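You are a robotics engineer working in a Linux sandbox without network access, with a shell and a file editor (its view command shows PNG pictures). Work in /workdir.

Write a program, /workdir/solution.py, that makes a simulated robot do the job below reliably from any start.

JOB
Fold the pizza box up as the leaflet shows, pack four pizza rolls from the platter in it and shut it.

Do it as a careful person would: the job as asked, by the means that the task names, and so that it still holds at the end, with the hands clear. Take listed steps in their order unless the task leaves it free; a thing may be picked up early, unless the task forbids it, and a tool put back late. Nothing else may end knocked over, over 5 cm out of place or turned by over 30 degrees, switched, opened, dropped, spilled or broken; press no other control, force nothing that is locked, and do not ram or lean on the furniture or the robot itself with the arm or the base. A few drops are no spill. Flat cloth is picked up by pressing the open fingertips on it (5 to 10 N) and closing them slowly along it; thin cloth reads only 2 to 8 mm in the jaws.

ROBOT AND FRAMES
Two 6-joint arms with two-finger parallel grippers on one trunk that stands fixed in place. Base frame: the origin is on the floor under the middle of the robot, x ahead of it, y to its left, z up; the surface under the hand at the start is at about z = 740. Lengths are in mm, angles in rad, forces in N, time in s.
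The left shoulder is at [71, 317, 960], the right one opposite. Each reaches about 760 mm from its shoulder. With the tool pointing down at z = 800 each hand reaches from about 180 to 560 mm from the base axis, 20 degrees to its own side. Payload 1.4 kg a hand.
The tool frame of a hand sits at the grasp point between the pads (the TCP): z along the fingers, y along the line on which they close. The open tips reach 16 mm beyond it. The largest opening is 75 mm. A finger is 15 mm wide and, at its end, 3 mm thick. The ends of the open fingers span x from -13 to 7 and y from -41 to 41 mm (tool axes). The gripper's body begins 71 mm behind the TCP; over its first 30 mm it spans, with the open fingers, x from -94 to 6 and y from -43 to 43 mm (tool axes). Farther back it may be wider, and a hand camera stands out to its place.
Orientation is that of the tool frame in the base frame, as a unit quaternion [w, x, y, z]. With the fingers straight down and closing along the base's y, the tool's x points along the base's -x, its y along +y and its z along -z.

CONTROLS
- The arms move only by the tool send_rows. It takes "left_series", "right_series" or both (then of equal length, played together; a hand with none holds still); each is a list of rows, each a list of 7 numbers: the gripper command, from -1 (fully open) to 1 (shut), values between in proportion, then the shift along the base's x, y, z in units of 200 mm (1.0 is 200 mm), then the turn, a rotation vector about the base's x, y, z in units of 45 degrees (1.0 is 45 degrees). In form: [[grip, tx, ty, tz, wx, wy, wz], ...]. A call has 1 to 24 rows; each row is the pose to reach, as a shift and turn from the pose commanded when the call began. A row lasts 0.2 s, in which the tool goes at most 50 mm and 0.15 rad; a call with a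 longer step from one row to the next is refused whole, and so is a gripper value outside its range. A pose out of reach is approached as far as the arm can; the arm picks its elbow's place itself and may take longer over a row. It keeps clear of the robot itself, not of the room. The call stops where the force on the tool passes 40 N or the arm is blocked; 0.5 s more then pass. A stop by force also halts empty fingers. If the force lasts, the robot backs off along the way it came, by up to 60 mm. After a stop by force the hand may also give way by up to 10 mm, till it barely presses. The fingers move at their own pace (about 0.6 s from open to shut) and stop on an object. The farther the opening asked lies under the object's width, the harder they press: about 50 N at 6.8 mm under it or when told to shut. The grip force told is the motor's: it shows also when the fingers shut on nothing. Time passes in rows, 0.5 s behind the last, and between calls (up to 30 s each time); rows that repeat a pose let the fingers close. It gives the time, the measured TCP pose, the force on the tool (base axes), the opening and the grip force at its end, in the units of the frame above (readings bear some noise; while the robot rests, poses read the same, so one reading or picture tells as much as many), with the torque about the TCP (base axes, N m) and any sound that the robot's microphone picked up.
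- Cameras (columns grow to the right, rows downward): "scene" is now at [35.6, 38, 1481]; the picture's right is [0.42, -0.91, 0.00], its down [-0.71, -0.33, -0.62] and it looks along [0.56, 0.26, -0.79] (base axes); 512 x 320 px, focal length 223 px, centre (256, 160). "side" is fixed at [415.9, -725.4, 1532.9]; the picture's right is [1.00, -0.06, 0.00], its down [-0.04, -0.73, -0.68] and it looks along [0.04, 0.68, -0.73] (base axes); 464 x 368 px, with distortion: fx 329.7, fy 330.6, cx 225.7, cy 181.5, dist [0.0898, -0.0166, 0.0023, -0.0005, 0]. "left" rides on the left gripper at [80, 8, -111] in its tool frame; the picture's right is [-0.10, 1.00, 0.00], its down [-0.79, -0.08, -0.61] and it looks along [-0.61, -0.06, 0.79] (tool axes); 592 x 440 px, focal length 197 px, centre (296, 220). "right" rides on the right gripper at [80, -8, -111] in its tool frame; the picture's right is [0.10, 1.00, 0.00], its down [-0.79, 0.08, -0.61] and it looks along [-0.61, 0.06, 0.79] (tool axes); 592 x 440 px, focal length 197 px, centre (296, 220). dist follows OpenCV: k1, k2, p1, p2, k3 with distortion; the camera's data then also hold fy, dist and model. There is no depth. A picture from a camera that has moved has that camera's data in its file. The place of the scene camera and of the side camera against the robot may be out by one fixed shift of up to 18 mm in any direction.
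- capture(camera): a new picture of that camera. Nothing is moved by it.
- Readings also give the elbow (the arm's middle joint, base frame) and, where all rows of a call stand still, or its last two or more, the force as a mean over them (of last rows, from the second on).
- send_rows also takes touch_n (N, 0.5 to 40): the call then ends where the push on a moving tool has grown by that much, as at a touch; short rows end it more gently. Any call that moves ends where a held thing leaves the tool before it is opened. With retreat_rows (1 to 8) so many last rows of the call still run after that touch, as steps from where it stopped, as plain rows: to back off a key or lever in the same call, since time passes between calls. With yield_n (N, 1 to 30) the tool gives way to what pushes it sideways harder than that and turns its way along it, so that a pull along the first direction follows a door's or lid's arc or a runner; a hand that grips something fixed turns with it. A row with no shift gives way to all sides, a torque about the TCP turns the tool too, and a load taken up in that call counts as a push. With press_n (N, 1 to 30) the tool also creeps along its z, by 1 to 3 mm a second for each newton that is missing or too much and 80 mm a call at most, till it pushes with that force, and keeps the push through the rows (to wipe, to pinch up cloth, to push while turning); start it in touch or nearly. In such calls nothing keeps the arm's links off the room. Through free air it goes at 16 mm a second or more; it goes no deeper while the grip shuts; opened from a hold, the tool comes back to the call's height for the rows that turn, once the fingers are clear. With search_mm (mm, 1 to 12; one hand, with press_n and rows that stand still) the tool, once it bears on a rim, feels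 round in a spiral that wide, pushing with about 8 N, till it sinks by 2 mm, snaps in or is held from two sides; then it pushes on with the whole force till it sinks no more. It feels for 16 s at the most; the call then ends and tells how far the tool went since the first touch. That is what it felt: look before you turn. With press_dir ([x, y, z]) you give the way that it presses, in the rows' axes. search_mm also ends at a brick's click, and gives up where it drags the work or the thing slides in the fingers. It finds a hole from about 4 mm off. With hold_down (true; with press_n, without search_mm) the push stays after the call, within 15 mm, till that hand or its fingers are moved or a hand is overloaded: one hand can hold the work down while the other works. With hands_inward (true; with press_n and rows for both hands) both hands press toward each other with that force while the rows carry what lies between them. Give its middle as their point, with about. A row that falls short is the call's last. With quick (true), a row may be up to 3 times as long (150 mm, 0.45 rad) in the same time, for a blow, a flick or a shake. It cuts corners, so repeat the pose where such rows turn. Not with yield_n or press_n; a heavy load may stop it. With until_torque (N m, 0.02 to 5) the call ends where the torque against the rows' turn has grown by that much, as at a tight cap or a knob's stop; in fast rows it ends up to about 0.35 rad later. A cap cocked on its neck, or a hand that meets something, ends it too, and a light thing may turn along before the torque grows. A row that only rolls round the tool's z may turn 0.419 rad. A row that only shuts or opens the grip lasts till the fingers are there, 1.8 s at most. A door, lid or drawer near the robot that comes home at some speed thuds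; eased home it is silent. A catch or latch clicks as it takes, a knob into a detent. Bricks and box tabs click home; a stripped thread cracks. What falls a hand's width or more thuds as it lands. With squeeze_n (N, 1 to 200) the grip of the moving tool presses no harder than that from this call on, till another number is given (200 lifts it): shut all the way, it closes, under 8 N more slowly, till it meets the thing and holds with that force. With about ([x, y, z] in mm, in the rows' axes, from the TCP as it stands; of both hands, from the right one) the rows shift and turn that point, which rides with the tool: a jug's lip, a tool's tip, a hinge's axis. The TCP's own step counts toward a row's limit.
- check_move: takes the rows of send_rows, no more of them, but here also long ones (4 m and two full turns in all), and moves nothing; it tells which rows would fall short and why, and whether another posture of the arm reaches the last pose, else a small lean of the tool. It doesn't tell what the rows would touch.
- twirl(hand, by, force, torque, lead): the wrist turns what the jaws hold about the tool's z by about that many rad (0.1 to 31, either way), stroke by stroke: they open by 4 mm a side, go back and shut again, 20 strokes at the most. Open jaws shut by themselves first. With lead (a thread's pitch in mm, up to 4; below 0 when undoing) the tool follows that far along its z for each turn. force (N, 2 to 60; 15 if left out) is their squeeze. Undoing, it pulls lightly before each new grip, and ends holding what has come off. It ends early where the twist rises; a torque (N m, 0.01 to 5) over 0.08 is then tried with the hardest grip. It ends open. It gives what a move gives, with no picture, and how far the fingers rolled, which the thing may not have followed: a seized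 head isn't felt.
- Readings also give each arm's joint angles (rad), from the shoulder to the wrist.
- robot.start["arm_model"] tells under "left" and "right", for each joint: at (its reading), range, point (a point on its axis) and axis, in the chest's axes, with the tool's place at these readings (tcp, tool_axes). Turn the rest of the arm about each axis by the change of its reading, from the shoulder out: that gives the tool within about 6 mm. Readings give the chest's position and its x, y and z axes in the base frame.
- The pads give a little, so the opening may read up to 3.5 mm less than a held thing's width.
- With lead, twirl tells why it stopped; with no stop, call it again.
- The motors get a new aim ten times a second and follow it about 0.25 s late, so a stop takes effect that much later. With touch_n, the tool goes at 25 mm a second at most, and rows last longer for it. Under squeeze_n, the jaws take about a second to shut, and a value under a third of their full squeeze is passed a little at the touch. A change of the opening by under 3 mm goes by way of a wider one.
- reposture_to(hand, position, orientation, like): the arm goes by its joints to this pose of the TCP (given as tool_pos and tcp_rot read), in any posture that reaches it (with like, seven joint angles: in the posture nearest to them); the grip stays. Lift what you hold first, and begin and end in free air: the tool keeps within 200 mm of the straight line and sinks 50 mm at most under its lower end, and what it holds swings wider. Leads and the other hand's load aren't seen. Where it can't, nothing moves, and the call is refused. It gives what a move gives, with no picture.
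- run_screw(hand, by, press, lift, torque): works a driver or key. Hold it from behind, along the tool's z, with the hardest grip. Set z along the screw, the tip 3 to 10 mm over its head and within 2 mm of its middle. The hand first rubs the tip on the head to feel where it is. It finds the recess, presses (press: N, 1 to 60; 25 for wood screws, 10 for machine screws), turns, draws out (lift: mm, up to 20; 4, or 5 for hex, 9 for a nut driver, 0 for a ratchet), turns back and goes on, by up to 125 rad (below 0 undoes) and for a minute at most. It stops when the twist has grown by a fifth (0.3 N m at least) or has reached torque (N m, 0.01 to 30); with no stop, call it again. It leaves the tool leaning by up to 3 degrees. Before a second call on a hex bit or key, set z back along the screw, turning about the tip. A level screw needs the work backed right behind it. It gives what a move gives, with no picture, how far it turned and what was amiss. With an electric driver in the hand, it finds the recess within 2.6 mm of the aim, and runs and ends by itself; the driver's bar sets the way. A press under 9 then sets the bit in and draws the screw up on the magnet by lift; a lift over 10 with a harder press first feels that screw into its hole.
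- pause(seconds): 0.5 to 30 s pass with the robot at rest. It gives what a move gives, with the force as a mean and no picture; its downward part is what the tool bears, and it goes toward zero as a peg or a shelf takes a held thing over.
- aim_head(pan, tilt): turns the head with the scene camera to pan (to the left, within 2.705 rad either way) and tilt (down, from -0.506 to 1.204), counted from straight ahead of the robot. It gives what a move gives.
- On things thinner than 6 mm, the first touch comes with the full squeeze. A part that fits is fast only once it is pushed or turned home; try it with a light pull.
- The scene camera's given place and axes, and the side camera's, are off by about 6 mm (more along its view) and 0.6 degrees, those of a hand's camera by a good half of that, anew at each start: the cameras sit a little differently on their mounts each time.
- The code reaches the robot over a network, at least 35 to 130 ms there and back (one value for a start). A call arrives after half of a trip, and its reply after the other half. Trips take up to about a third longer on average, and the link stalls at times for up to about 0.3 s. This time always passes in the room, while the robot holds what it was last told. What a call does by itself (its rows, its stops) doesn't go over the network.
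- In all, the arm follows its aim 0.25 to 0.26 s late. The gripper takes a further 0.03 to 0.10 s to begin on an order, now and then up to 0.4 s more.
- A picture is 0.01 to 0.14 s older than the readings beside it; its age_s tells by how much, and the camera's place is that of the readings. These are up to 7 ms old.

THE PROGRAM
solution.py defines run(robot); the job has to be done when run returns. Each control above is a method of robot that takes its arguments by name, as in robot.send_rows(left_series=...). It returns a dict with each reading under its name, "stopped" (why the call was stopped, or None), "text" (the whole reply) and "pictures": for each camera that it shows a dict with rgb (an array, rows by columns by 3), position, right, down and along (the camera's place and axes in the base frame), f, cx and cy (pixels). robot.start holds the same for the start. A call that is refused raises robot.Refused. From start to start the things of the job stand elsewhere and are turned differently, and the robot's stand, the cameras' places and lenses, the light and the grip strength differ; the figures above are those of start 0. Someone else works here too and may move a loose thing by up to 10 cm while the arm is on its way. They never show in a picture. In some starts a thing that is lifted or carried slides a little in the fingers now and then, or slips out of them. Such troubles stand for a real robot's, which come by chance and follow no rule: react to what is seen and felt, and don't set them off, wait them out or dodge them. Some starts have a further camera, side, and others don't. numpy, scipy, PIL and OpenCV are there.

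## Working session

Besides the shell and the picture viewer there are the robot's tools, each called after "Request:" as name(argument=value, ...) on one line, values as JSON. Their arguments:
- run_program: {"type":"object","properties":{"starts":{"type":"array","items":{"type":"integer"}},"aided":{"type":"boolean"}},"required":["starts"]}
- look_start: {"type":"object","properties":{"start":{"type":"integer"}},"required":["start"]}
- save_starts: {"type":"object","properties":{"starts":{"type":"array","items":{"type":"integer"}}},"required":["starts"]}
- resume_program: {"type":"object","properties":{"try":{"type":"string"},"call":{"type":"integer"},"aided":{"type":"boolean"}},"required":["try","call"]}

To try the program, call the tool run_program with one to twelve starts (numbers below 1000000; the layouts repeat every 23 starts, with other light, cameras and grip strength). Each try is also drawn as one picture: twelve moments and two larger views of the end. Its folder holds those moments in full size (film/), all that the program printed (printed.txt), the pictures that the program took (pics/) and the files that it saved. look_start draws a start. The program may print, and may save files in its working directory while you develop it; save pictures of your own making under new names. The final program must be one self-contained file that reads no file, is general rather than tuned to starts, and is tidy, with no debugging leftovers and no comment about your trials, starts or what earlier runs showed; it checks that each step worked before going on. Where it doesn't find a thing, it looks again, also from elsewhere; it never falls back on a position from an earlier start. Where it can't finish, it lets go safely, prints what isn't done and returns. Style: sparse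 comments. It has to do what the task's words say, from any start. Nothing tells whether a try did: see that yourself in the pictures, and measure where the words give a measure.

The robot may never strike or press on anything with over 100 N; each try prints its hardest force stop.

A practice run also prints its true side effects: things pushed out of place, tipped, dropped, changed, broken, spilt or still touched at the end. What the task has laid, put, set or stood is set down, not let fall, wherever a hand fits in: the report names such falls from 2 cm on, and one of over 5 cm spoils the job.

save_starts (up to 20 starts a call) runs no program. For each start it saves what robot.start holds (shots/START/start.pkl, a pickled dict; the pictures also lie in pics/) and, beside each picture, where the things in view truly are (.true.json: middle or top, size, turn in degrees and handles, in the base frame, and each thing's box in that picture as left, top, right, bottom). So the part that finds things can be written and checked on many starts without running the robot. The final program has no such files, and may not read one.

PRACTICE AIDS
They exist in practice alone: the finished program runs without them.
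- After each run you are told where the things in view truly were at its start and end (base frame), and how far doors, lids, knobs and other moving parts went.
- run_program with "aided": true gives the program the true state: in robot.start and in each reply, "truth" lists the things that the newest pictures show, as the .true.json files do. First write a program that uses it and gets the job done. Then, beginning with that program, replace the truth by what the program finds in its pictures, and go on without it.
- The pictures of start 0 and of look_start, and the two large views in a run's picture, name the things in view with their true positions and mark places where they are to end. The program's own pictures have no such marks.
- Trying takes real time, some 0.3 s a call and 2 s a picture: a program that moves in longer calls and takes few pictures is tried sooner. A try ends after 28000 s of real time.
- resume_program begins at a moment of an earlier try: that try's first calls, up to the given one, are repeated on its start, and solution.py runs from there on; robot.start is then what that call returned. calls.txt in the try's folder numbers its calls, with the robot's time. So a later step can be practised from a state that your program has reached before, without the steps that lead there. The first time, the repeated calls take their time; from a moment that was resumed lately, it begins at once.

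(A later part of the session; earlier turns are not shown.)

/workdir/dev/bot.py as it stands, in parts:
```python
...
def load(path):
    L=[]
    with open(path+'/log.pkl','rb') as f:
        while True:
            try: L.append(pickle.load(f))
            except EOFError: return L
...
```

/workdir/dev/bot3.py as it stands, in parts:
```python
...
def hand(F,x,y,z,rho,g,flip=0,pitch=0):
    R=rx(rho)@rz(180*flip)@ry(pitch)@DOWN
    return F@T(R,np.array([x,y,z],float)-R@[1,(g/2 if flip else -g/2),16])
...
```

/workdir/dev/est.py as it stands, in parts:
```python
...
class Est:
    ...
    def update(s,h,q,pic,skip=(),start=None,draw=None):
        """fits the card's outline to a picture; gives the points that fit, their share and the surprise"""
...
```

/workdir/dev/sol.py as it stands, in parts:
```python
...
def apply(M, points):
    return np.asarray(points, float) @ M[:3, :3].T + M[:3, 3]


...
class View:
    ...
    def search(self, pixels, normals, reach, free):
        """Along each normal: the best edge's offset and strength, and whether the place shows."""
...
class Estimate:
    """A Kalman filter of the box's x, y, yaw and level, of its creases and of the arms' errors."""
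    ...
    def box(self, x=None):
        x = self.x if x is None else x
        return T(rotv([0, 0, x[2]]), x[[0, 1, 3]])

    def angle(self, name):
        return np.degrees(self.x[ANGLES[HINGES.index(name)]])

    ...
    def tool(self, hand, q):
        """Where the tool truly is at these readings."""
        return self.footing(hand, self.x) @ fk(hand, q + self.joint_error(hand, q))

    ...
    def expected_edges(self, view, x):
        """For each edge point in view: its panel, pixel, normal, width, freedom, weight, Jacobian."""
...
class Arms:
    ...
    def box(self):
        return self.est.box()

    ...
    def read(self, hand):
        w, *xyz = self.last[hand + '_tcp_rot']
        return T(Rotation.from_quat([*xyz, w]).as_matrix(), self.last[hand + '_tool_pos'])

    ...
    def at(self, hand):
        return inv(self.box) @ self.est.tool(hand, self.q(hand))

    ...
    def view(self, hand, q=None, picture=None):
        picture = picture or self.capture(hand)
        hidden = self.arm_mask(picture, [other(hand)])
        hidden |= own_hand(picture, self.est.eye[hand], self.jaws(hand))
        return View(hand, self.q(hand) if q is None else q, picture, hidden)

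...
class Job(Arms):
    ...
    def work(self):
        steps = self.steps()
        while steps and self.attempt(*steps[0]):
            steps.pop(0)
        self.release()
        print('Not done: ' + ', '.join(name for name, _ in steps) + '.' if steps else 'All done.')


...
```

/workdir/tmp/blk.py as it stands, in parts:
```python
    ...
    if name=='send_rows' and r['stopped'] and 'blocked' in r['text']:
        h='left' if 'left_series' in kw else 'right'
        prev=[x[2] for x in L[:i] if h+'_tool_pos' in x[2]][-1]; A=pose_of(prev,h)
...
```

```bash
cd /workdir; sed -n 381,740p src/d_job.py; cat dev/core.py | head -150
```

```text
        self.to(LEFT, pose(60, *hold))
        self.park(RIGHT)

    # The front wall

    def roll_front(self):
        """The right hand holds the box; the left lifts the front wall and rolls it over the ears."""
        def pose(flip, pitch, inner, outer=None):
            span = np.subtract(inner if outer is None else outer, inner)
            phi = 90 + np.degrees(np.arctan2(span[1], span[0])) if span.any() else 45
            return finger(self.crease('FW'), 0, *inner, phi, norm(span), flip, pitch, -1), norm(span)

        def behind(wall, top, inner):
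            return (polar(48.1, wall) + polar(6.6, wall + top) + polar(28, wall + top + inner)
                    + polar(1.5, wall + top + inner - 90))

        def poses(*option):
            out = [pose(*option, *tips)[0] for tips in path[::2] + path[8:]]
            return out + [raised(out[-1], 60)]

        def holds(*option):
            M = self.wall('nS', *option, lean=2)
            return [raised(M, 45), M]

        path = ([((87, 10),)] + [(behind(a, 8, 6) + polar(3, a - 90),) for a in range(10, 86, 15)]
                + [(behind(90, 20, 10) + [2, 1],), (behind(89, 35, 12), (8, 32)),
                   (behind(85, 55, 15), (8, 28)), (behind(86, 70, 25), (4, 25)),
                   (behind(87, 75, 45), (3.5, 21)), ((-24, 24), (4, 15)), ((-16, 15), (4, 15))])
        option = self.choose(LEFT, product(FLIPS, (0, -10, 10, -20, 20)), poses,
                             lambda flip, pitch: abs(pitch) / 50, gap=30)
        Q = postures(LEFT, [self.aim(LEFT, M) for M in poses(*option)])[0]
        self.travel(LEFT, pose(*option, (125, 45))[0], 0)
        options = [(X, *o) for X, flip in ((-66, 0), (-50, 1)) for o in product([flip], (0, -15, 15, -30, 30))]
        hold = holds(*self.approach(RIGHT, 30, options, holds, lambda X, flip, pitch: abs(pitch) / 200,
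                                    gap=30, others=Q))[1]
        if not self.grip(RIGHT, hold):
            raise Stuck('the fingers missed the side wall')
        self.est.guess('nS', self.est.angle('nS'), 3)
        self.est.shake(2, 1)
        self.fit(self.view(LEFT))
        held, bent = self.command[RIGHT], self.est.angle('FW') > 25
        if not bent:
            self.play(RIGHT, [(self.box @ rocked(8) @ inv(self.box) @ held, 0)], 8)
        self.exact(LEFT, pose(*option, (118, 13))[0], 0, 2)
        self.to(LEFT, *pose(*option, *path[0]), step=15)
        self.play(RIGHT, [(raised(held, -5), 0)], 8)
        self.expect(FW=(0, 55, 90), WT=(0, 45, 90), IW=(0, 30, 105))
        for tips in path[1:8]:
            self.follow(LEFT, *pose(*option, *tips), tolerance=4)
        for tips in path[8:]:
            self.follow(LEFT, *pose(*option, *tips), most=14, tolerance=3, tries=3)
        self.follow(LEFT, pose(*option, (-8, 14), (1.5, 14))[0], 20, tries=3)
        doubled = self.seat()
        self.play(RIGHT, [(held, 30)])
        self.play(RIGHT, [(raised(held, 50), 30)])
        if not doubled:
            raise Stuck('the inner wall did not come down')
        self.est.lock()
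        self.unsure = {}
        self.est.shake(5, 2)

    def seat(self):
        """Grips the doubled wall and tilts the grip, which slides the tabs down to their slots."""
        self.stay(LEFT, 2, 12)
        self.stay(LEFT, 2, 0, squeeze_n=30)
        doubled, gripped = 6.5 < self.jaws(LEFT) < 14, self.at(LEFT)
        frame, M = self.crease('FW'), gripped
        for deg in (4, 8, 12):
            if doubled and not self.clicked:
                M = frame @ about([0, 1.5, 48], [rad(deg), 0, 0]) @ inv(frame) @ gripped
                self.to(LEFT, M, 0, [0, 0, -.4 * deg])
        self.to(LEFT, raised(M, 2), 30)
        self.to(LEFT, raised(gripped, 65), squeeze_n=200)
        return doubled

    def press_tabs(self, offset):
        """Feels where the doubled wall stands, then presses on its top till the tabs click."""
        def pose(flip, z, X=93.3):
            return finger(crease(FLAT, 'FW'), 0, X - 96.6, z - 1.5, 90, 0, flip)

        flip, = self.approach(RIGHT, 34, product(FLIPS), lambda flip: [pose(flip, 90), pose(flip, 30)])
        self.grip(RIGHT, pose(flip, 32), 34)
        doubled, X = 6.5 < self.jaws(RIGHT) < 12, self.tip(RIGHT)[0] + offset
        self.let_go(RIGHT, pose(flip, 32), 24, 32)
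        if doubled:
            self.exact(RIGHT, pose(flip, 58, X), 0, .8)
            for force in (0, 6, 12, 18, 24):
                if not self.clicked and self.tip(RIGHT)[2] > 44:
                    self.to(RIGHT, pose(flip, 51, X), 0, [0, 0, -force])
        self.to(RIGHT, pose(flip, 95, X))
        return doubled

    def front(self):
        if not self.est.locked:
            self.settle(385, 55, -182)
            self.roll_front()
        self.park(LEFT)
        for offset in (-1, 1.5, -3):
            if not self.clicked and not self.press_tabs(offset):
                self.est.locked = False
                self.expect(FW=(0, 55, 90), WT=(0, 45, 90), IW=(0, 50, 105))
                raise Stuck('the front wall has sprung open')
        if not self.clicked:
            raise Stuck('the tabs do not click home')
        self.look(RIGHT)

    # The back wall

    def packing_place(self):
        self.settle(360, 80, -160, front=125)

    def back_wall(self):
        """Tips the box back onto its back wall, which creases that against the table."""
        def poses(top, *option):
            M = self.wall('nS', *option, depth=26)
            return [raised(M, 45)] + [rocked(a) @ M for a in np.linspace(0, top, 5)]

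        self.packing_place()
        if self.est.angle('BW') < 20:
            for name in ('nBE', 'fBE'):
                self.turn_in(name, 78)
        options = product((86, 74, 60), (0, 25), FLIPS, (0, -15, 15, -30, 30))
        top, *option = self.approach(
            RIGHT, 30, options, poses, lambda top, X, flip, pitch: X / 200 + abs(pitch) / 200 - top / 40,
            gap=30, skip=[name for name in NAMES if not hangs_on(name, 'LID')])
        M = self.wall('nS', *option, depth=26)
        if self.grip(RIGHT, M):
            self.move(RIGHT, [(raised(rocked(a) @ M, -3), 0) for a in np.linspace(5, top, 18)])
            self.stay(RIGHT, 2)
            self.move(RIGHT, [(rocked(a) @ M, 0) for a in np.linspace(top, 0, 18)])
        self.let_go(RIGHT, M)
        self.est.shake(5, 2)
        self.expect(BW=(0, lasting(top) - 8, 54))
        self.look(RIGHT)
        if self.est.angle('BW') < 12:
            self.peak['nBE'] = self.peak['fBE'] = 0
            raise Stuck('the back wall does not come up')

    # The rolls

    def in_box_frame(self, rolls):
        return [apply(inv(self.box), [*xy, TABLE])[:2] for xy in rolls]

    def plan_carry(self, roll, spot):
        """A tilt of the hand, and its yaws for taking a roll and for setting it down."""
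        def best_yaw(xy, tilt, gap):
            return max((self.rate(LEFT, [grasp(xy, z, yaw, tilt) for z in (13, 78)], gap, ['base'], True)
                        - abs(yaw + 90) / 900, yaw) for yaw in range(-180, 180, 15))

        plans = []
        for tilt in (0, 12, 24, 34, 42):
            (take, yaw_take), (put, yaw_put) = best_yaw(roll, tilt, 72), best_yaw(spot, tilt, 58)
            plans.append((min(take, put) - tilt / 200, tilt, yaw_take, yaw_put))
        if max(plans)[0] == -np.inf:
            raise Stuck('a roll is out of reach')
        return max(plans)[1:]

    def holds_roll(self):
        return 28 < self.jaws(LEFT) < 58 and self.opening[LEFT] == 0

    def set_down(self, xy, *turn):
        self.exact(LEFT, grasp(xy, 36, *turn), None, 2)
        if self.holds_roll():
            self.to(LEFT, grasp(xy, 11, *turn), step=12)
        self.stay(LEFT, 3, 60)
        self.to(LEFT, grasp(xy, 85, *turn))

    def carry(self, roll, spot):
        tilt, yaw_take, yaw_put = self.plan_carry(roll, spot)
        self.travel(LEFT, grasp(roll, 85, yaw_take, tilt), 72)
        C = self.est.camera(LEFT, self.q(LEFT))[0]
        seen = self.in_box_frame(find_rolls(self.capture(LEFT), C, self.edge))
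        close = [xy for xy in seen if norm(xy - roll) < 35]
        if not close:
            return
        roll = close[0]
        self.exact(LEFT, grasp(roll, 40, yaw_take, tilt), 72, 2)
        self.to(LEFT, grasp(roll, 13, yaw_take, tilt), step=15)
        self.stay(LEFT, 1, 0, squeeze_n=7)
        self.stay(LEFT, 4)
        self.to(LEFT, grasp(roll, 45, yaw_take, tilt), step=15)
        self.bias[LEFT] = np.zeros(3)
        if roll[0] > 155 and self.holds_roll():
            before, gate = self.box, (155, spot[1])
            self.to(LEFT, grasp(gate, 45, yaw_put, tilt), step=30)
            if not self.fit(self.view(LEFT)) or apart(before, self.box, 20, .15) > 1:
                place = apply(inv(self.box) @ before, [*roll, 0])[:2]
                yaw = yaw_take + np.degrees(change(self.box, before)[1][2])
                self.to(LEFT, grasp(place, 45, yaw, tilt), step=30)
                self.set_down(place, yaw, tilt)
                raise Stuck('the box is no longer where it was')
        if not self.holds_roll():
            self.to(LEFT, raised(self.at(LEFT), 45), 60)
            return
        self.move(LEFT, [(raised(self.at(LEFT), 29), 0), (grasp(spot, 74, yaw_put, tilt), 0)], step=30)
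        self.set_down(spot, yaw_put, tilt)

    def pack(self):
        self.packing_place()
        for _ in range(10):
            for pan in (0, .45, -.3):
                rolls = find_rolls(*self.overview(pan), self.edge)
                if len(rolls) >= 4:
                    break
            places = self.in_box_frame(rolls)
            if sum(abs(xy).max() < 80 for xy in places) >= 4:
                self.rolls = rolls
                return
            free = [spot for spot in SPOTS if all(norm(xy - spot) > 20 for xy in places)]
            loose = [k for k, xy in enumerate(places) if norm(SPOTS - xy, axis=1).min() > 20]
            if not loose:
                raise Stuck('no more rolls are to be seen')
            k = min(loose, key=lambda k: norm(places[k]))
            if abs(places[k]).max() < 90:
                free.sort(key=lambda spot: norm(spot - places[k]))
            self.rolls = rolls[:k] + rolls[k + 1:]
            self.carry(places[k], free[0])
        raise Stuck('the rolls do not get into the box')

    # The lid

    def behind_lid(self, wall, lid, flip, pitch, off=1.5):
        """The pose with the shut fingers on the lid's outside, at these angles of back wall and lid."""
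        slope = wall + lid
        tip = (polar(48.1, wall) + polar(np.interp(slope, [50, 95], [158, 125]), slope)
               + polar(off, slope - 90))
        return finger(crease(FLAT, 'BW'), 0, *tip, np.interp(slope, [90, 180], [45, 70]), 0,
                      flip, pitch, -1)

    def swing_lid(self):
        """The right hand swings the lid over; the left backs the box, then tucks the flap in."""
        def horn(X, z, phi, flip, pitch):
            return finger(crease(FLAT, 'FW'), 0, X - 96.6, z - 1.5, phi, 0, flip, pitch)

        def pushes(*option):
            return ([self.behind_lid(max(wall - 10, 15), lid, *option, off=30)]
                    + [self.behind_lid(*angles, *option) for angles in arc + [(89, 90)]])

        def horns(*option):
            return [horn(*place, *option) for place in ((125, 70, 55), (101, 38, 55), (77, 59, 72))]

        def push(angles, most):
            self.expect(BW=(15, angles[0], 90), LID=(0, max(angles[1] - 3, 0), 93))
            if self.follow(RIGHT, self.behind_lid(*angles, *right), 0, most, 3.5) > 15:
                raise Stuck('the lid jams')

        def tuck(X, z):
            self.follow(LEFT, horn(X, z, 72, *left), most=5)

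        wall, lid = self.est.angle('BW'), max(self.est.angle('LID'), 0)
        arc = [(a, lid + 4) for a in np.linspace(wall, 89, int(abs(89 - wall) / 18) + 2)]
        arc += [(89, a) for a in (15, 25, 35, 45, 54, 61, 67) if a > lid + 6]
        options = list(product(FLIPS, (0, -15, 15)))
        right = self.choose(RIGHT, options, pushes, lambda flip, pitch: abs(pitch) / 100, gap=0)
        Q = postures(RIGHT, [self.aim(RIGHT, M) for M in pushes(*right)])[0]
        self.travel(RIGHT, drawn_back(pushes(*right)[0], 60), 0)
        left = self.approach(LEFT, 0, options, horns, lambda flip, pitch: abs(pitch) / 200,
                             gap=0, others=Q)
        self.exact(LEFT, horn(101, 38, 55, *left), 0)
        self.to(RIGHT, pushes(*right)[0])
        for angles in arc:
            push(angles, 6)
        self.move(LEFT, [(horn(135, 50, 72, *left), 0), (horn(125, 80, 72, *left), 0)])
        push((89, 72), 8)
        angles = dict(BW=90, LID=70, FL=np.clip(self.est.angle('FL'), 52, 60))
        X, _, z = apply(frames(rad([angles.get(name, 0) for name in HINGES]))['FL'], [-367.3, 0, 0])
        self.exact(LEFT, horn(X + 10, z - 15, 72, *left), 0)
        for place in np.linspace([X, z - 15], [77, 59], 4):
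            tuck(*place)
        push((89, 76), 8)
        push((89, 80), 8)
        tuck(84, 59)
        push((89, 85), 8)
        self.to(LEFT, horn(115, 88, 72, *left))
        for angle in (88, 92, 95):
            push((89, angle), 10)
        self.to(RIGHT, raised(self.behind_lid(89, 90, *right), 70), step=10)

    def lid_state(self):
        """The angles of back wall, lid and flap that fit a view of the box best."""
        self.park(LEFT)
        self.viewpoint(RIGHT, 110, 90, 130, (-30, -15, 15, 30))
        view = self.view(RIGHT)
        self.est.moved(RIGHT, view.q)
        self.est.shake(5, 2)
        fitted = self.est.updated(view, skip=['BW'])[0]
        states = [dict(BW=89, LID=92, FL=87)] + [
            dict(BW=wall, LID=lid, FL=55) for wall, lid in product(range(46, 89, 7), range(40, 83, 4))]
        return max(states, key=lambda state: fitted.score(view, **state))

    def shut(self):
        self.packing_place()
        for hand in HANDS:
            self.park(hand)
        try:
            self.swing_lid()
        except Stuck:
            self.release()
            if self.unsure:
                self.expect(BW=(15, 50, 90), LID=(0, lasting(self.est.angle('LID')), 90))
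            raise
        self.est.guess('FL', 87, 3)
        self.robot.pause(seconds=3)
        state = self.lid_state()
        if state['LID'] < 90:
            self.expect(**{name: (deg - 9, deg, deg + 9) for name, deg in state.items()})
            raise Stuck('the lid does not stay shut')

    # The whole

    def release(self):
        """Takes the force off both hands, lets go and parks them."""
        for hand in HANDS + HANDS:
            try:
                if apart(self.read(hand), PARKED[hand], 60, .3) > 1:
                    gap = self.jaws(hand)
                    self.play(hand, [(self.read(hand), gap + 20 if 1 < gap < 55 else gap)] * 2)
                    self.park(hand)
            except (Stuck, self.robot.Refused):
                self.command[hand] = self.read(hand)

    def attempt(self, name, step):
        for k in range(5):
            try:
                if k and step != self.find:
                    self.find()
                step()
                return True
            except (Stuck, self.robot.Refused, np.linalg.LinAlgError) as trouble:
                print(f'While trying to {name}: {trouble}.')
                self.release()
        return False

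    def steps(self):
        return [('find the blank', self.find), ('fold the sides up', self.sides),
                ('turn the ears in', self.ears), ('lock the front wall', self.front),
                ('crease the wings and the flap', self.lid_edges),
                ('raise the back wall', self.back_wall), ('pack the rolls', self.pack),
                ('shut the lid', self.shut)]

    def work(self):
        steps = self.steps()
        while steps and self.attempt(*steps[0]):
            steps.pop(0)
        self.release()
        print('Not done: ' + ', '.join(name for name, _ in steps) + '.' if steps else 'All done.')


def run(robot):
    Job(robot).work()
import copy,sys,glob,pickle,itertools
from bot import Log,load,blend
from world import *
np.set_printoptions(precision=1,suppress=True,linewidth=220,legacy='1.25')
L_,R_=H
def other(h): return H[h=='left']
def up(M,dz): return T(None,[0,0,dz])@M
def back(M,d): return M@T(None,[0,0,-d])
HOME={h:T(DOWN,[215,-610*SIGN[h],950]) for h in H}
STIFF=np.array([80,80,80,10,10,10])
def within(h,M):
    q=ik(h,M)[0]; lo=LIM[:,0]+[.02,.02,.5,.02,.02,.02]; short=max(lo[2]-q[2],0)
    return fk(h,np.clip(q+short*np.array([0,-.5,1,-.5,0,0]),lo,LIM[:,1]-.02))
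class Stuck(Exception): pass
class Core:
    def __init__(s,robot):
        s.r=robot; s.last=robot.start; s.e=Est(robot.start); s.cmd={h:s.read(h) for h in H}; s.gap={h:75. for h in H}
        s.bias={h:np.zeros(3) for h in H}; s.unsure={}; s.rng=np.random.default_rng(0); s.back=610; s.k=0; s.th={}; s.note(robot.start)
    def read(s,h): return pose_of(s.last,h)
    def q(s,h): return ik(h,s.read(h))[0]
    @property
    def B(s): return s.e.box()
    @property
    def ang(s): return s.e.x[ANG]
    def at(s,h): return inv(s.B)@s.e.true(h,s.q(h))
    def jaws(s,h): return s.last[h+'_finger_gap']
    def aim(s,h,M,F=None,y=0):
        A=s.e.aim(h,T(None,s.bias[h])@s.B@M)
        if F is None: return A
        q=ik(h,A)[0]; _,pt,ax=axes(h,q)
        dq=np.cross(ax,(ap(A,[1,y,16])-pt)/1000)@(s.B[:3,:3]@F)/STIFF; X=fk(h,q+dq)
        over=max(1,np.linalg.norm(X[:3,3]-A[:3,3])/105,abs(X[2,3]-A[2,3])/75,np.linalg.norm(logr(X[:3,:3]@A[:3,:3].T))/.36)
        return fk(h,q+dq/over)
    def play(s,h,way,step=40,turn=.13,**kw):
        A,g=s.cmd[h],s.gap[h]; rows=[]
        for B,gb in way:
            g=g if gb is None else gb
            n=int(max(np.linalg.norm(B[:3,3]-A[:3,3])/step,np.linalg.norm(logr(B[:3,:3]@A[:3,:3].T))/turn))+1
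            rows+=[(blend(A,B,k/n),g) for k in range(1,n+1)]; A=B
        m=iks(h,[M for M,_ in rows])[1]
        if m<-.03 and s.last['t']>getattr(s,'tr',0)+10: s.tr=s.last['t']; print('REACH',h,round(m,2))
        if m<-.25: raise Stuck('a pose is out of reach')
        rows=[(within(h,M),g) for M,g in rows]
        size=-(-len(rows)//-(-len(rows)//24))
        for i in range(0,len(rows),size):
            A=s.cmd[h]; part=rows[i:i+size]
            a=[[float(np.clip(1-g/37.5,-1,1)),*map(float,(M[:3,3]-A[:3,3])/200),*map(float,logr(M[:3,:3]@A[:3,:3].T)/(np.pi/4))] for M,g in part]
            r=s.last=s.r.send_rows(**{h+'_series':a},**kw); s.note(r); s.cmd[h],s.gap[h]=part[-1]
            extra=[l[:150] for l in r['text'].split('\n') if not l.startswith(('t:','left_','right_','chest','head','left joints','right joints','stops so'))]
            if extra: print('   >',r['t'],extra)
            if r['stopped']: s.cmd[h]=s.read(h); return False
        return True
    def move(s,h,way,**kw): return s.play(h,[(s.aim(h,w[0],*w[2:]),w[1]) for w in way],**kw)
    def to(s,h,M,g=None,F=None,y=0,**kw): return s.move(h,[(M,g,F,y)],**kw)
    def wait(s,h,rows): return s.play(h,[(s.cmd[h],None)]*rows)
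    def exact(s,h,M,g=None,tol=1.):
        for k in range(4):
            s.to(h,M,g); err=s.B[:3,:3]@(M-s.at(h))[:3,3]
            if np.linalg.norm(err)<tol or k==3: break
            s.bias[h]+=np.clip(err*.8,-8,8)
    def lag(s,h): return ik(h,s.cmd[h])[0]-s.q(h)
    def push(s,h,dq,y=0):
        """the force at the fingertip that such a lag of the joints stands for"""
        A,pt,ax=axes(h,s.q(h)); Jt=np.cross(ax,(ap(A,[1,y,16])-pt)/1000)
        return np.linalg.lstsq(Jt/STIFF[:,None]**.5,dq*STIFF**.5,rcond=None)[0]@s.B[:3,:3]
    def follow(s,h,M,g=None,most=18,tol=2.,tries=3,step=12,**kw):
        """goes to a pose against whatever resists, with a limited force"""
        q=ik(h,s.aim(h,M))[0]
        for k in range(tries):
            dq=s.lag(h); dq*=min(1,most/(np.linalg.norm(s.push(h,dq))+.01))
            if not s.play(h,[(fk(h,q+dq),g)],step=step,**kw): return False
            if np.linalg.norm(ap(M,[1,0,16])-ap(s.at(h),[1,0,16]))<tol: return True
        return False
    def room(s,h,Q,g,skip=(),B=None,ang=None,fine=True,others=None):
        """least clearance of each posture from the room, the card and the other arm"""
        P,r=spheres(h,Q,g); o=other(h); d=to_card(P,r,s.B if B is None else B,s.ang if ang is None else ang,skip)
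        apart=[to_arm(P,r,*spheres(o,q,s.jaws(o)))-10 for q in([s.q(o)] if others is None else others)]
        return np.min([to_room(P,r,s.back),d[:,:None if fine else -NF].min(1),*apart],0)
    def travel(s,h,M,g=None):
        s.bias[h]=np.zeros(3); g=s.gap[h] if g is None else g; A,B=s.read(h),s.aim(h,M); q0,q1=ik(h,A)[0],ik(h,B)[0]
        real=lambda Q:Q+s.e.dq(h,q1,s.e.x)
        def judge(via):
            pts=[q0,*via,q1]; Q=np.vstack([np.linspace(a,b,int(abs(b-a).max()/.07)+2)[1:] for a,b in zip(pts,pts[1:])])
            d=s.room(h,real(Q),g); far=[abs(Q-q).max(1)*120 for q in(q0,q1)]
            need=np.minimum(22,np.minimum(ends[0]-3+far[0]*.5,ends[1]-3+far[1]*.5))
            return (d-need).min(),Q
        ends=s.room(h,real(np.array([q0,q1])),g); best=judge([])
        for k in range(150):
            if best[0]>=0: break
            dz=[30,60,100,150][k%4]; via=[]
            for X,q in((A,q0),(B,q1)):
                v,m=ik(h,up(X,dz)); via.append(v if m>0 else q-[0,dz/400,0,0,0,0])
            if k>3: via=[via[0],(via[0]+via[1])/2+s.rng.normal(0,.35,6)*[1,1,1,1.5,1.5,1],via[1]][k%3==0:3-(k%5==0)]
            best=max(best,judge(np.clip(via,LIM[:,0]+.05,LIM[:,1]-.05)),key=lambda t:t[0])
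        if best[0]<0: print('TIGHT',h,best[0].round(),ends.round())
        Q=best[1]
        s.resync(h); ok=s.play(h,[(fk(h,q),g) for q in Q[(len(Q)-1)%2::2]],step=48,turn=.145)
        if s.resync(h): ok=s.play(h,[(B,g)])
        return ok
    def resync(s,h):
        D=inv(s.cmd[h])@s.read(h)
        if np.linalg.norm(D[:3,3])<11 and np.linalg.norm(logr(D[:3,:3]))<.05: return False
        print('RESYNC',D[:3,3]); s.cmd[h]=s.read(h); return True
    def home(s,h):
        q=s.q(h)
        if q[2]<.9: s.resync(h); s.play(h,[(fk(h,q+[0,-.35,.45,-.1,0,0]),None)])
        s.travel(h,inv(s.B)@HOME[h],75)
    def choose(s,hands,options,make,g=30,skip=(),cost=lambda o:0,others=None):
        """the arm and option whose poses keep best within reach and clear"""
        out=[]
        for h,o in itertools.product(hands,options):
            Q,m=iks(h,[s.aim(h,M) for M in make(*o)])
            c=s.room(h,Q+s.e.dq(h,Q[0],s.e.x),g,skip,fine=False,others=others).min() if m>0 else 0
            out.append((min(m/.25,c/15,1)-5*(m<.02)-2*(c<0)-cost(o)-.02*abs(Q[0]-s.q(h)).max(),h,o,round(m,2),round(c)))
        t=max(out,key=lambda t:t[0])
        if s.loud or t[0]<.3: print('  choose',round(t[0],2),*t[1:])
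        return t[1],t[2]
    def snap(s,h):
        r=s.r.capture(camera=h); s.note(r); return s.q(h),r['pictures'][h],inv(s.read(h))@camT(r['pictures'][h])
    def hidden(s,p,C,hands):
        mask=np.zeros(p['rgb'].shape[:2],np.uint8)
        for o in hands:
            P,rr=spheres(o,s.q(o),s.jaws(o)); Pc=ap(inv(C),P[0])
            for u,z,a in zip(proj(p,Pc),Pc,rr):
                if z[2]>a+20: cv2.circle(mask,tuple(int(v) for v in u),int((a+12)*p['f']*np.linalg.norm(z)/z[2]**2),1,-1)
        return mask
    def own(s,h,p,g):
        mask=np.zeros(p['rgb'].shape[:2],np.uint8); y=g/2
        for m in(1,-1):
            for part in([(6,-9,-114),(6,21,-114),(6,22,-90),(6,-9,-90)],[(6,-9,-96),(6,31,-95),(6,43,-78),(6,37,-58),(6,-9,-58)],
                        [(6,y-1,18),(6,y+4,18),(-8,y-1,17),(6,y+22,-48),(6,y+22,-75),(6,y-2,-64),(-52,y-1,-56)]):
                cv2.fillConvexPoly(mask,cv2.convexHull(np.int32(proj(p,ap(inv(s.e.TC[h]),np.multiply(part,[1,m,1]))))),1)
        return cv2.dilate(mask,np.ones((7,7)))
    def fit(s,h,shot=None):
        """updates the estimate from a picture of the hand's camera, if the picture bears it out"""
        q,p,_=shot or s.snap(h); pic=Pic(p,s.hidden(p,camT(p),[other(h)])|s.own(h,p,s.jaws(h))); s.e.moved(h,q); s.k+=1; A=s.e.true(h,q); x0=s.e.x[:3].copy(); res=[]
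        merit=lambda n,share,chi:n*(1.5-.5/max(share,.1))-.3*chi
        def priors():
            for wide in(0,1,2.5):
                e=copy.deepcopy(s.e); i=np.arange(NX)[PLAY[h]]; e.P[i,i]+=(wide*SPLAY)**2; e.shake(5*wide,2*wide); yield e,1-.04*wide
            for v in locate(pic,s.e.camera(h,q,s.e.x)[0],s.ang,x0,126,40):
                e=copy.deepcopy(s.e); e.place(v[1:],8,3); yield e,.8
        for k,(prior,trust) in enumerate(priors()):
            e=copy.deepcopy(prior); r=e.update(h,q,pic,s.unsure); res.append((merit(*r)*trust,r,prior,e)); _,r,prior,e=max(res,key=lambda t:t[0])
            if r[0]>40 and r[1]>(.84 if k<2 else .72): break
        changed=dict(s.unsure); new={}
        for n in HINGES:
            good,seen=e.share.get(n,(0,0))
            if e.locked and n in FRONT: continue
            if n in changed or r[1]>.55 and seen>=12 and good<.3*seen:
```

```bash
cd /workdir; sed -n 150,260p dev/core.py; cat dev/mont.py; ls runs | tail -5; ls runs/068_start58; head -30 runs/068_start58/calls.txt; python3 -c "
import sys; sys.path.insert(0,'dev')
from bot import load
L=load('runs/068_start58')
print(L[3][2]['text']); print(L[3][2].keys()); 
import pprint; pprint.pprint(L[0][2].get('truth'))
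"
```

```text
            if n in changed or r[1]>.55 and seen>=12 and good<.3*seen:
                lo,hi=changed.get(n,(-9,111)); A0=np.r_[e.ang(n),np.arange(lo,hi+1,3.)]; score=e.scan(h,q,pic,n,A0)-abs(A0-A0[0])/20
                if n in changed or score.max()>score[0]+8: new[n]=A0[score.argmax()]; prior.guess(n,new[n],3); e.x[4+HINGES.index(n)]=rad(new[n])
        if new: start=e.x; e=copy.deepcopy(prior); r=e.update(h,q,pic,start=start)
        copy.deepcopy(e).update(h,q,pic,start=e.x,draw=f'o{s.k:02d}.png')
        ok=r[0]>40 and r[1]>.66
        if ok: s.e=e; s.unsure={}
        err={SH[n]:(e.ang(SH[n]),t['now']) for n,t in s.fresh.items() if n in SH}; bad=' '.join(f'{n}:{a:.0f}/{b:.0f}' for n,(a,b) in err.items() if abs(a-b)>4 or n in new)
        if s.loud or not ok or len(res)>3 or set(new)-set(changed) or max([abs(a-b) for a,b in err.values()]+[0])>7: print(f'  look {s.k} {h[0]}',[round(t[0]) for t in res],r,'hand',(e.true(h,q)-A)[:3,3],'box',(e.x[:3]-x0)*[1,1,57.3],bad,'' if ok else 'LOST')
        return ok
    def look(s,h,**spans):
        """finds the box again; spans: for hinges just worked on, the least, likeliest and greatest angle"""
        for n,(lo,a,hi) in spans.items(): s.e.guess(n,a,4); s.unsure[n]=(lo,hi)
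        if s.fit(h): return True
        s.e.shake(10,4)
        for X,Y,z in((0,30,130),(-120,30,150),(60,40,110),(-200,40,120)):
            make=lambda az,fl,lean:[presser(X,Y,az,lean,fl,z)]
            _,o=s.choose([h],itertools.product(range(0,360,45),(0,1),(15,35)),make,30); s.travel(h,make(*o)[0])
            if s.fit(h): return False
        raise Stuck('the box is not to be seen')
    def reach(s,h,options,make,g,cost=lambda o:0,clear=20,others=None):
        """goes to the first pose of the best option, and makes sure that the box is still there"""
        options=list(options)
        for k in range(4):
            _,o=s.choose([h],options,make,clear,NAMES,cost,others); B=s.B; s.travel(h,make(*o)[0],g); stayed=s.look(h); D=inv(B)@s.B
            if stayed and np.linalg.norm(D[:3,3])<15 and abs(D[0,1])<.08: return o
        raise Stuck('the box does not stay put')
    def note(s,r):
        if r.get('truth'): s.fresh={t['name'].replace('pizza box ',''):t for t in r['truth']}; s.th.update(s.fresh)
    def say(s,tag,h,Hf=None,y=0):
        t=s.th['pizza box']; M=s.at(h) if Hf is None else inv(Hf)@s.at(h); R=(s.B if Hf is None else s.B@Hf)[:3,:3]
        print(f"{tag} t{s.last['t']} {h[0]}{ap(M,[.5,y*s.jaws(h)/2,16])} ph{np.degrees(np.arctan2(-M[2,2],-M[1,2])):.0f} g{s.jaws(h)}/{s.last[h+'_finger_force']:.0f} F{(np.array(s.last[h+'_force'])@R).round()} box{np.int_(t['centre'])},{t['yaw']%360-180:.0f},{t['tilt']}",' '.join(f"{SH[n]}={t['now']:.0f}" for n,t in s.fresh.items() if n in SH and abs(t['now'])>1.5 and(s.show is None or SH[n] in s.show)))
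    show=None; loud=0; unsure={}
SH={'right side':'nS','left side':'fS','right front ear':'nFE','left front ear':'fFE','right back ear':'nBE','left back ear':'fBE','front wall':'FW','wall top':'WT','inner wall':'IW','back wall':'BW','lid':'LID','right lid wing':'nW','left lid wing':'fW','lid flap':'FL'}
def mark(b,name):
    pickle.dump({**{k:v for k,v in b.__dict__.items() if k not in('r','last')},'n':b.r.n},open(f'ck_{name}.pkl','wb')); print('MARK',name,b.r.n)
def begin(cls,robot,ck=None):
    robot=Log(robot); sys.stdout=open('out.txt','w',buffering=1)
    if ck is None: return cls(robot)
    d=pickle.load(open(glob.glob(f'/workdir/runs/{ck[0]}*/ck_{ck[1]}.pkl')[0],'rb'))
    b=cls.__new__(cls); b.r=robot; b.last=robot.start; robot.n=d.pop('n'); b.__dict__.update(d); b.unsure={}; return b
import sys,glob,cv2,numpy as np
def mont(L,cols,out='/workdir/tmp/m.png',scale=1):
    h=max(i.shape[0] for i in L); w=max(i.shape[1] for i in L)
    L=[cv2.copyMakeBorder(i,0,h-i.shape[0],0,w-i.shape[1],0) for i in L]
    L+=[L[0]*0]*(-len(L)%cols)
    M=np.vstack([np.hstack(L[i:i+cols]) for i in range(0,len(L),cols)])
    if scale!=1: M=cv2.resize(M,None,fx=scale,fy=scale,interpolation=cv2.INTER_AREA if scale<1 else cv2.INTER_CUBIC)
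    cv2.imwrite(out,M)
if __name__=='__main__':
    d=sorted(glob.glob('/workdir/runs/*'))[-1] if sys.argv[1]=='-' else glob.glob('/workdir/runs/'+sys.argv[1]+'*')[0]
    F=[f for f in sorted(glob.glob(d+'/pics/*.png')) if not f.split('/')[-1].startswith('000')]
    F=eval('F['+sys.argv[2]+']') if ',' not in sys.argv[2] else [F[int(i)] for i in sys.argv[2].split(',') if i]
    L=[]
    for f in F:
        i=cv2.imread(f)
        if 'left' in f or 'right' in f: i=i[::-1,::-1].copy()
        cv2.putText(i,f.split('/')[-1][:-4],(3,14),0,.5,(0,255,255),1); L.append(i)
    mont(L,int(sys.argv[3]),scale=float(sys.argv[4]) if len(sys.argv)>4 else 1)
065_start58
066_start3
066_start8
067_start58
068_start58
calls.txt
film
film.png
log.pkl
o37.png
o38.png
out.txt
pics
printed.txt
solution.py
1 3.4 s send_rows
2 3.5 s capture
3 6.5 s send_rows
4 6.6 s capture
5 10.9 s send_rows
6 11.0 s capture
7 14.0 s send_rows
8 14.1 s capture
9 15.5 s send_rows
10 15.6 s capture
11 16.7 s send_rows
12 17.5 s send_rows
13 18.3 s send_rows
14 20.1 s send_rows
15 21.3 s send_rows
16 23.4 s send_rows
17 24.4 s send_rows
18 25.4 s send_rows
19 26.7 s send_rows
20 26.8 s capture
21 29.0 s send_rows
22 29.1 s capture
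23 30.4 s send_rows
24 31.2 s send_rows
25 32.0 s send_rows
26 32.8 s send_rows
27 34.0 s send_rows
28 37.6 s send_rows
29 41.2 s send_rows
30 43.6 s send_rows
taken
dict_keys(['stopped', 'text', 'taken', 'truth', 'pictures'])
[{'centre': [383.0, -201.0, 741.0],
  'foot_top_z': [740.0, 743.0],
  'name': 'pizza box',
  'size': [183.0, 193.0, 3.0],
  'tilt': 0,
  'yaw': -179.0},
 {'centre': [379.0, 193.0, 754.0],
  'foot_top_z': [744.0, 763.0],
  'name': 'pizza roll',
  'size': [52.0, 51.0, 20.0],
  'tilt': 0,
  'yaw': -41.0},
 {'name': 'pizza box inside',
  'size': [156.0, 156.0],
  'top': [383.0, -203.0, 743.0],
  'yaw': -179.0},
 {'centre': [506.0, 207.0, 754.0],
  'foot_top_z': [744.0, 763.0],
  'name': 'pizza roll',
  'size': [52.0, 51.0, 20.0],
  'tilt': 0,
  'yaw': -161.0},
 {'centre': [441.0, 264.0, 754.0],
  'foot_top_z': [744.0, 763.0],
  'name': 'pizza roll',
  'size': [52.0, 51.0, 20.0],
  'tilt': 0,
  'yaw': 119.0},
 {'centre': [444.0, 136.0, 754.0],
  'foot_top_z': [744.0, 763.0],
  'name': 'pizza roll',
  'size': [52.0, 51.0, 20.0],
  'tilt': 0,
  'yaw': 39.0},
 {'axis': [-0.03, 0.0, 1.0],
  'centre': [318.0, -303.0, 766.0],
  'handles': [[337.0, -310.0, 762.0]],
  'moves': 'turns',
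  'name': 'pizza box right back ear',
  'now': 71.6,
  'pivot': [292.0, -295.0, 766.0],
  'shut_open': [90.0, 0.0]},
 {'axis': [-0.01, 1.0, 0.0],
  'centre': [290.0, -202.0, 766.0],
  'moves': 'turns',
  'name': 'pizza box right side',
  'now': 88.4,
  'pivot': [291.0, -202.0, 741.0],
  'shut_open': [90.0, 0.0]},
 {'axis': [-1.0, -0.01, 0.0],
  'centre': [384.0, -322.0, 741.0],
  'moves': 'turns',
  'name': 'pizza box back wall',
  'now': -0.0,
  'pivot': [384.0, -297.0, 741.0],
  'shut_open': [90.0, 0.0]},
 {'axis': [-0.02, 0.0, -1.0],
  'centre': [449.0, -296.0, 766.0],
  'handles': [[429.0, -298.0, 757.0]],
  'moves': 'turns',
  'name': 'pizza box left back ear',
  'now': 83.9,
  'pivot': [476.0, -293.0, 766.0],
  'shut_open': [90.0, 0.0]},
 {'axis': [1.0, 0.01, 0.0],
  'centre': [381.0, -107.0, 790.0],
  'moves': 'turns',
  'name': 'pizza box wall top',
  'now': 76.8,
  'pivot': [381.0, -104.0, 790.0],
  'shut_open': [90.0, 0.0]},
 {'axis': [1.0, 0.01, 0.0],
  'centre': [381.0, -111.0, 767.0],
  'handles': [[381.0, -112.0, 752.0]],
  'moves': 'turns',
  'name': 'pizza box inner wall',
  'now': 102.2,
  'pivot': [381.0, -110.0, 791.0],
  'shut_open': [90.0, 0.0]},
 {'axis': [-0.01, 1.0, 0.0],
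  'centre': [280.0, -442.0, 742.0],
  'handles': [[267.0, -453.0, 742.0]],
  'moves': 'turns',
  'name': 'pizza box right lid wing',
  'now': 0.4,
  'pivot': [299.0, -438.0, 741.0],
  'shut_open': [90.0, 0.0]},
 {'axis': [1.0, 0.01, 0.0],
  'centre': [381.0, -104.0, 766.0],
  'moves': 'turns',
  'name': 'pizza box front wall',
  'now': 89.6,
  'pivot': [381.0, -104.0, 741.0],
  'shut_open': [90.0, 0.0]},
 {'axis': [0.01, -1.0, 0.0],
  'centre': [475.0, -200.0, 766.0],
  'moves': 'turns',
  'name': 'pizza box left side',
  'now': 88.6,
  'pivot': [474.0, -200.0, 741.0],
  'shut_open': [90.0, 0.0]},
 {'axis': [-1.0, -0.01, 0.0],
  'centre': [386.0, -437.0, 741.0],
  'moves': 'turns',
  'name': 'pizza box lid',
  'now': -0.0,
  'pivot': [385.0, -345.0, 741.0],
  'shut_open': [90.0, 0.0]}]
```

```bash
cd /workdir; cat > dev/exp.py <<'EOF'
import sys, pickle, glob, copy, json, time, traceback, numpy as np, cv2
import sol
from sol import *
np.set_printoptions(precision=1,suppress=True,linewidth=220,legacy='1.25')
SH={'right side':'nS','left side':'fS','right front ear':'nFE','left front ear':'fFE','right back ear':'nBE','left back ear':'fBE','front wall':'FW','wall top':'WT','inner wall':'IW','back wall':'BW','lid':'LID','right lid wing':'nW','left lid wing':'fW','lid flap':'FL'}
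LOW={'play','move','to','stay','f','<lambda>','attempt','work','run','<listcomp>','capture','view','wrap','fit'}
def callers():
    f=sys._getframe(2); out=[]
    while f:
        if f.f_code.co_filename.endswith('sol.py') and f.f_code.co_name not in LOW: out.append(f.f_code.co_name+(f':{f.f_lineno}' if not out else ''))
        f=f.f_back
    return '<'.join(out[:3])
class Log:
    def __init__(s,robot):
        s.r=robot; s.start=robot.start; s.Refused=robot.Refused; s.f=open('log.pkl','wb'); s.n=0; s.job=None; s.tr=open('trace.txt','w',buffering=1)
        s.th={}; s.fresh={}; s.note(robot.start); s.t0=time.process_time(); s.put('start',{},robot.start)
    def note(s,r):
        if r.get('truth'): s.fresh={t['name'].replace('pizza box ',''):t for t in r['truth']}; s.th.update(s.fresh)
    def put(s,name,kw,r):
        pickle.dump((name,kw,{k:v for k,v in r.items() if k!='pictures' or name in('capture','start')}),s.f); s.f.flush()
    def truth(s,all=False):
        D=s.th if all else s.fresh; t=s.th.get('pizza box')
        if not t: return ''
        return f"box{np.int_(t['centre'])},{t['yaw']%360-180:.0f},{t['tilt']} "+' '.join(f"{SH[n]}={t['now']:.0f}" for n,t in sorted(D.items()) if n in SH and abs(t['now'])>1.5)
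    def __getattr__(s,name):
        def f(**kw):
            cpu=time.process_time()-s.t0
            try: r=getattr(s.r,name)(**kw)
            except s.Refused as e:
                print('   REFUSED',name,callers(),e); s.n+=1; raise
            s.put(name,kw,r); s.n+=1; s.note(r); j=s.job
            if name=='send_rows':
                h='left' if 'left_series' in kw else 'right'; old=j.last; j.last=r; M=j.at(h); j.last=old
                extra=[l[:170] for l in r['text'].split('\n') if not l.startswith(('t:','left_','right_','chest','head','left joints','right joints','stops so'))]
                F=(np.array(r[h+'_force'])@j.box[:3,:3]).round()
                line=f"{s.n} t{r['t']} {callers()} {h[0]}{len(kw[h+'_series'])} {apply(M,[0,0,16])} g{r[h+'_finger_gap']}/{r[h+'_finger_force']:.0f} F{F} {s.truth()}"
                print(line,*extra,f'cpu{cpu:.0f}' if cpu>2 else '',file=s.tr)
                if extra: print('   >',s.n,r['t'],callers(),h[0],extra)
            else: print(s.n,name,kw,callers(),f'cpu{cpu:.0f}' if cpu>2 else '',file=s.tr)
            s.t0=time.process_time()
            return r
        return f
def overlay(est,view,name):
    im=cv2.resize(np.ascontiguousarray(view.picture['rgb'][...,::-1]),None,fx=2,fy=2,interpolation=cv2.INTER_CUBIC)
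    _,u,n,width,free,w,J=est.expected_edges(view,est.x)
    if len(u):
        off,st,shows=view.search(u+n*width[:,None]/2,n,2+width/2,free)
        for p,a,b in zip(u,st,shows): cv2.circle(im,(int(2*p[0]+1),int(2*p[1]+1)),1,(0,255,0) if a>0 else (0,0,255) if b else (255,0,255),-1)
    cv2.imwrite(name,im[::-1,::-1])
def traced(name):
    def wrap(s,*a,**k):
        out=getattr(Job,name)(s,*a,**k)
        print(f" {s.robot.n} t{s.last['t']:.0f} {name}",*[x for x in a if isinstance(x,(str,int,float))],'' if out is None else out,'|',s.robot.truth())
        return out
    return wrap
class Dev(Job):
    k=0; loud=0
    def fit(s,view):
        s.k+=1; A=s.est.tool(view.hand,view.q); x0=s.est.x[:3].copy(); un=dict(s.unsure); t0=time.process_time(); tried=[]
        if CFG.get('dump',1): pickle.dump((s.est,un,view.hand,view.q,view.picture,view.hidden,s.robot.fresh),open(f'v{s.k:02d}.pkl','wb'))
        upd=Estimate.updated
        def spy(e,*a,**k):
            r=upd(e,*a,**k); tried.append(r); return r
        Estimate.updated=spy
        try: ok=Job.fit(s,view)
        finally: Estimate.updated=upd
        e=s.est if ok else max(tried,key=lambda t:t[1])[0]; overlay(e,view,f'o{s.k:02d}.png')
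        err={SH[n]:(e.angle(SH[n]),t['now']) for n,t in s.robot.fresh.items() if n in SH}
        bad=' '.join(f'{n}:{a:.0f}/{b:.0f}' for n,(a,b) in err.items() if abs(a-b)>4 or n in un)
        line=f"  look {s.k} {view.hand[0]} {callers()} {[round(t[1]) for t in tried]} n{e.count:.0f} s{e.share:.2f} hand{(e.tool(view.hand,view.q)-A)[:3,3]} box{(e.x[:3]-x0)*[1,1,57.3]} {bad} {'' if ok else 'LOST'}"
        print(line,file=s.robot.tr)
        if CFG.get('loud') or not ok or len(tried)>4 or max([abs(a-b) for a,b in err.values()]+[0])>9: print(line)
        return ok
    def mark(s,name):
        d={k:v for k,v in s.__dict__.items() if k!='robot'}; d['last']={k:v for k,v in s.last.items() if k!='pictures'}
        pickle.dump((d,s.robot.n,s.robot.th),open(f'ck_{name}.pkl','wb')); print('MARK',name,s.robot.n,f"t{s.last['t']:.0f}",s.robot.truth(True))
    def steps(s):
        S=Job.steps(s); names=[f.__name__ for _,f in S]
        return S[names.index(CFG.get('from','find')):names.index(CFG.get('to','shut'))+1]
    def attempt(s,name,step):
        s.mark(step.__name__); ok=Job.attempt(s,name,step)
        if ok and step.__name__==CFG.get('to','shut'): s.mark('end')
        return ok
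    def release(s):
        if sys.exc_info()[0]: print('   at',s.robot.n,'<'.join(f'{f.name}:{f.lineno}' for f in traceback.extract_tb(sys.exc_info()[2])[::-1] if f.filename.endswith('sol.py')))
        s.troubles=getattr(s,'troubles',0)+bool(sys.exc_info()[0])
        if s.troubles>CFG.get('troubles',99): raise SystemExit
        Job.release(s)
for n in 'shift drag pinch crimp squeeze ear roll_front seat press_tabs carry swing_lid lid_state'.split():
    if hasattr(Job,n): setattr(Dev,n,traced(n))
CFG={}
def run(robot):
    CFG.update(json.load(open('/workdir/dev/cfg.json'))); log=Log(robot); real=sys.stdout; sys.stdout=open('out.txt','w',buffering=1)
    if 'ck' in CFG:
        d,log.n,th=pickle.load(open(glob.glob(f"/workdir/runs/{CFG['ck']}*/ck_{CFG.get('name',CFG['from'])}.pkl")[0],'rb'))
        j=Dev.__new__(Dev); log.start=d['last']; Job.__init__(j,log); j.__dict__.update(d); j.robot=log; log.th={**th,**log.th}; j.troubles=0
    else: j=Dev(log)
    log.job=j
    try:
        if 'code' in CFG: exec(open('/workdir/dev/'+CFG['code']).read(),{**globals(),'s':j})
        else: j.work()
    except SystemExit: print('EXIT')
    except Exception: traceback.print_exc(file=sys.stdout)
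    print('END',log.n,j.last['t'],log.truth(True))
EOF
cat > dev/cfg <<'EOF'
#!/usr/bin/env python3
import sys,json
d={}
for a in sys.argv[1:]:
    k,v=a.split('='); d[k]=int(v) if v.isdigit() and k!='ck' else v
json.dump(d,open('/workdir/dev/cfg.json','w'))
import os; os.system('/workdir/dev/mk')
if 'ck' in d:
    import glob
    r=glob.glob(f"/workdir/runs/{d['ck']}*")[0]
    print(r,[l for l in open(r+'/out.txt') if l.startswith('MARK '+d.get('name',d['from'])+' ')])
EOF
chmod +x dev/cfg; dev/cfg troubles=2; python3 -c "
import sys; sys.path.insert(0,'dev'); import exp"
```

```text
(no output)
```

Request:
run_program(starts=[24], aided=true)

```text
start 24: the program ran to its end; ended at 399 s after 234 calls; force stops 0; side effects: pizza box inner is still touched; picture: runs/069_start24/film.png
truly, at the start (base frame, mm): pizza box middle [354.0, -84.0, 741.0], turned -179.0 degrees; pizza roll middle [319.0, 268.0, 754.0], turned 167.0 degrees; pizza box inside top [354.0, -86.0, 743.0], turned -179.0 degrees; pizza roll middle [405.0, 278.0, 754.0], turned -113.0 degrees; pizza roll middle [331.0, 175.0, 754.0], turned 7.0 degrees; pizza roll middle [416.0, 185.0, 754.0], turned 87.0 degrees; pizza box right side middle [238.0, -86.0, 741.0], turned to 0.0 degrees (shut 90.0, open 0.0); pizza box right front ear middle [237.0, 37.0, 741.0], turned to -0.0 degrees (shut 90.0, open 0.0); pizza box front wall middle [352.0, 37.0, 741.0], turned to -0.0 degrees (shut 90.0, open 0.0); pizza box wall top middle [352.0, 64.0, 741.0], turned to -0.0 degrees (shut 90.0, open 0.0); pizza box right back ear middle [240.0, -206.0, 741.0], turned to 0.0 degrees (shut 90.0, open 0.0); pizza box inner wall middle [352.0, 91.0, 741.0], turned to 0.0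 degrees (shut 90.0, open 0.0); pizza box back wall middle [355.0, -205.0, 741.0], turned to -0.0 degrees (shut 90.0, open 0.0); platter middle [368.0, 226.0, 745.0], turned 7.0 degrees; pizza box left side middle [469.0, -83.0, 741.0], turned to 0.0 degrees (shut 90.0, open 0.0); pizza box left front ear middle [468.0, 40.0, 741.0], turned to -0.0 degrees (shut 90.0, open 0.0)
truly, at the end (base frame, mm): pizza box middle [414.0, -192.0, 741.0], turned -180.0 degrees; pizza roll middle [319.0, 268.0, 754.0], turned 167.0 degrees; pizza box inside top [414.0, -194.0, 743.0], turned -180.0 degrees; pizza roll middle [405.0, 278.0, 754.0], turned -113.0 degrees; pizza roll middle [331.0, 175.0, 754.0], turned 7.0 degrees; pizza roll middle [416.0, 185.0, 754.0], turned 87.0 degrees; pizza box inner wall middle [414.0, -17.0, 741.0], turned to 0.0 degrees (shut 90.0, open 0.0); pizza box wall top middle [414.0, -44.0, 741.0], turned to -0.0 degrees (shut 90.0, open 0.0); pizza box front wall middle [414.0, -72.0, 741.0], turned to -0.0 degrees (shut 90.0, open 0.0); pizza box left front ear middle [484.0, -96.0, 772.0], turned to 84.3 degrees (shut 90.0, open 0.0); pizza box right front ear middle [343.0, -96.0, 773.0], turned to 83.6 degrees (shut 90.0, open 0.0); pizza box right side middle [315.0, -193.0, 765.0], turned to 72.1 degrees (shut 90.0, open 0.0); pizza box left side middle [512.0, -192.0, 765.0], turned to 75.2 degrees (shut 90.0, open 0.0); pizza box right back ear middle [316.0, -313.0, 764.0], turned to 0.3 degrees (shut 90.0, open 0.0); pizza box back wall middle [414.0, -313.0, 741.0], turned to 0.0 degrees (shut 90.0, open 0.0); pizza box left back ear middle [512.0, -313.0, 765.0], turned to -0.8 degrees (shut 90.0, open 0.0)
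truly, parts that move: pizza box right side turns from 90 (shut) to 0 (open) degrees: 0 at the start, 0 to 129.9 on the way, 72.1 at the end; pizza box right front ear turns from 90 (shut) to 0 (open) degrees: -0 at the start, -1.5 to 160.3 on the way, 83.6 at the end; pizza box front wall turns from 90 (shut) to 0 (open) degrees: -0 at the start, -1.5 to 0.8 on the way, -0 at the end; pizza box wall top turns from 90 (shut) to 0 (open) degrees: -0 at the start, -0.1 to 0.5 on the way, -0 at the end; pizza box right back ear turns from 90 (shut) to 0 (open) degrees: 0 at the start, 0 to 0.7 on the way, 0.3 at the end; pizza box inner wall turns from 90 (shut) to 0 (open) degrees: 0 at the start, 0 to 0.9 on the way, 0 at the end; pizza box back wall turns from 90 (shut) to 0 (open) degrees: -0 at the start, -1.2 to 0.3 on the way, 0 at the end; pizza box left side turns from 90 (shut) to 0 (open) degrees: 0 at the start, 0 to 138.7 on the way, 75.2 at the end
```

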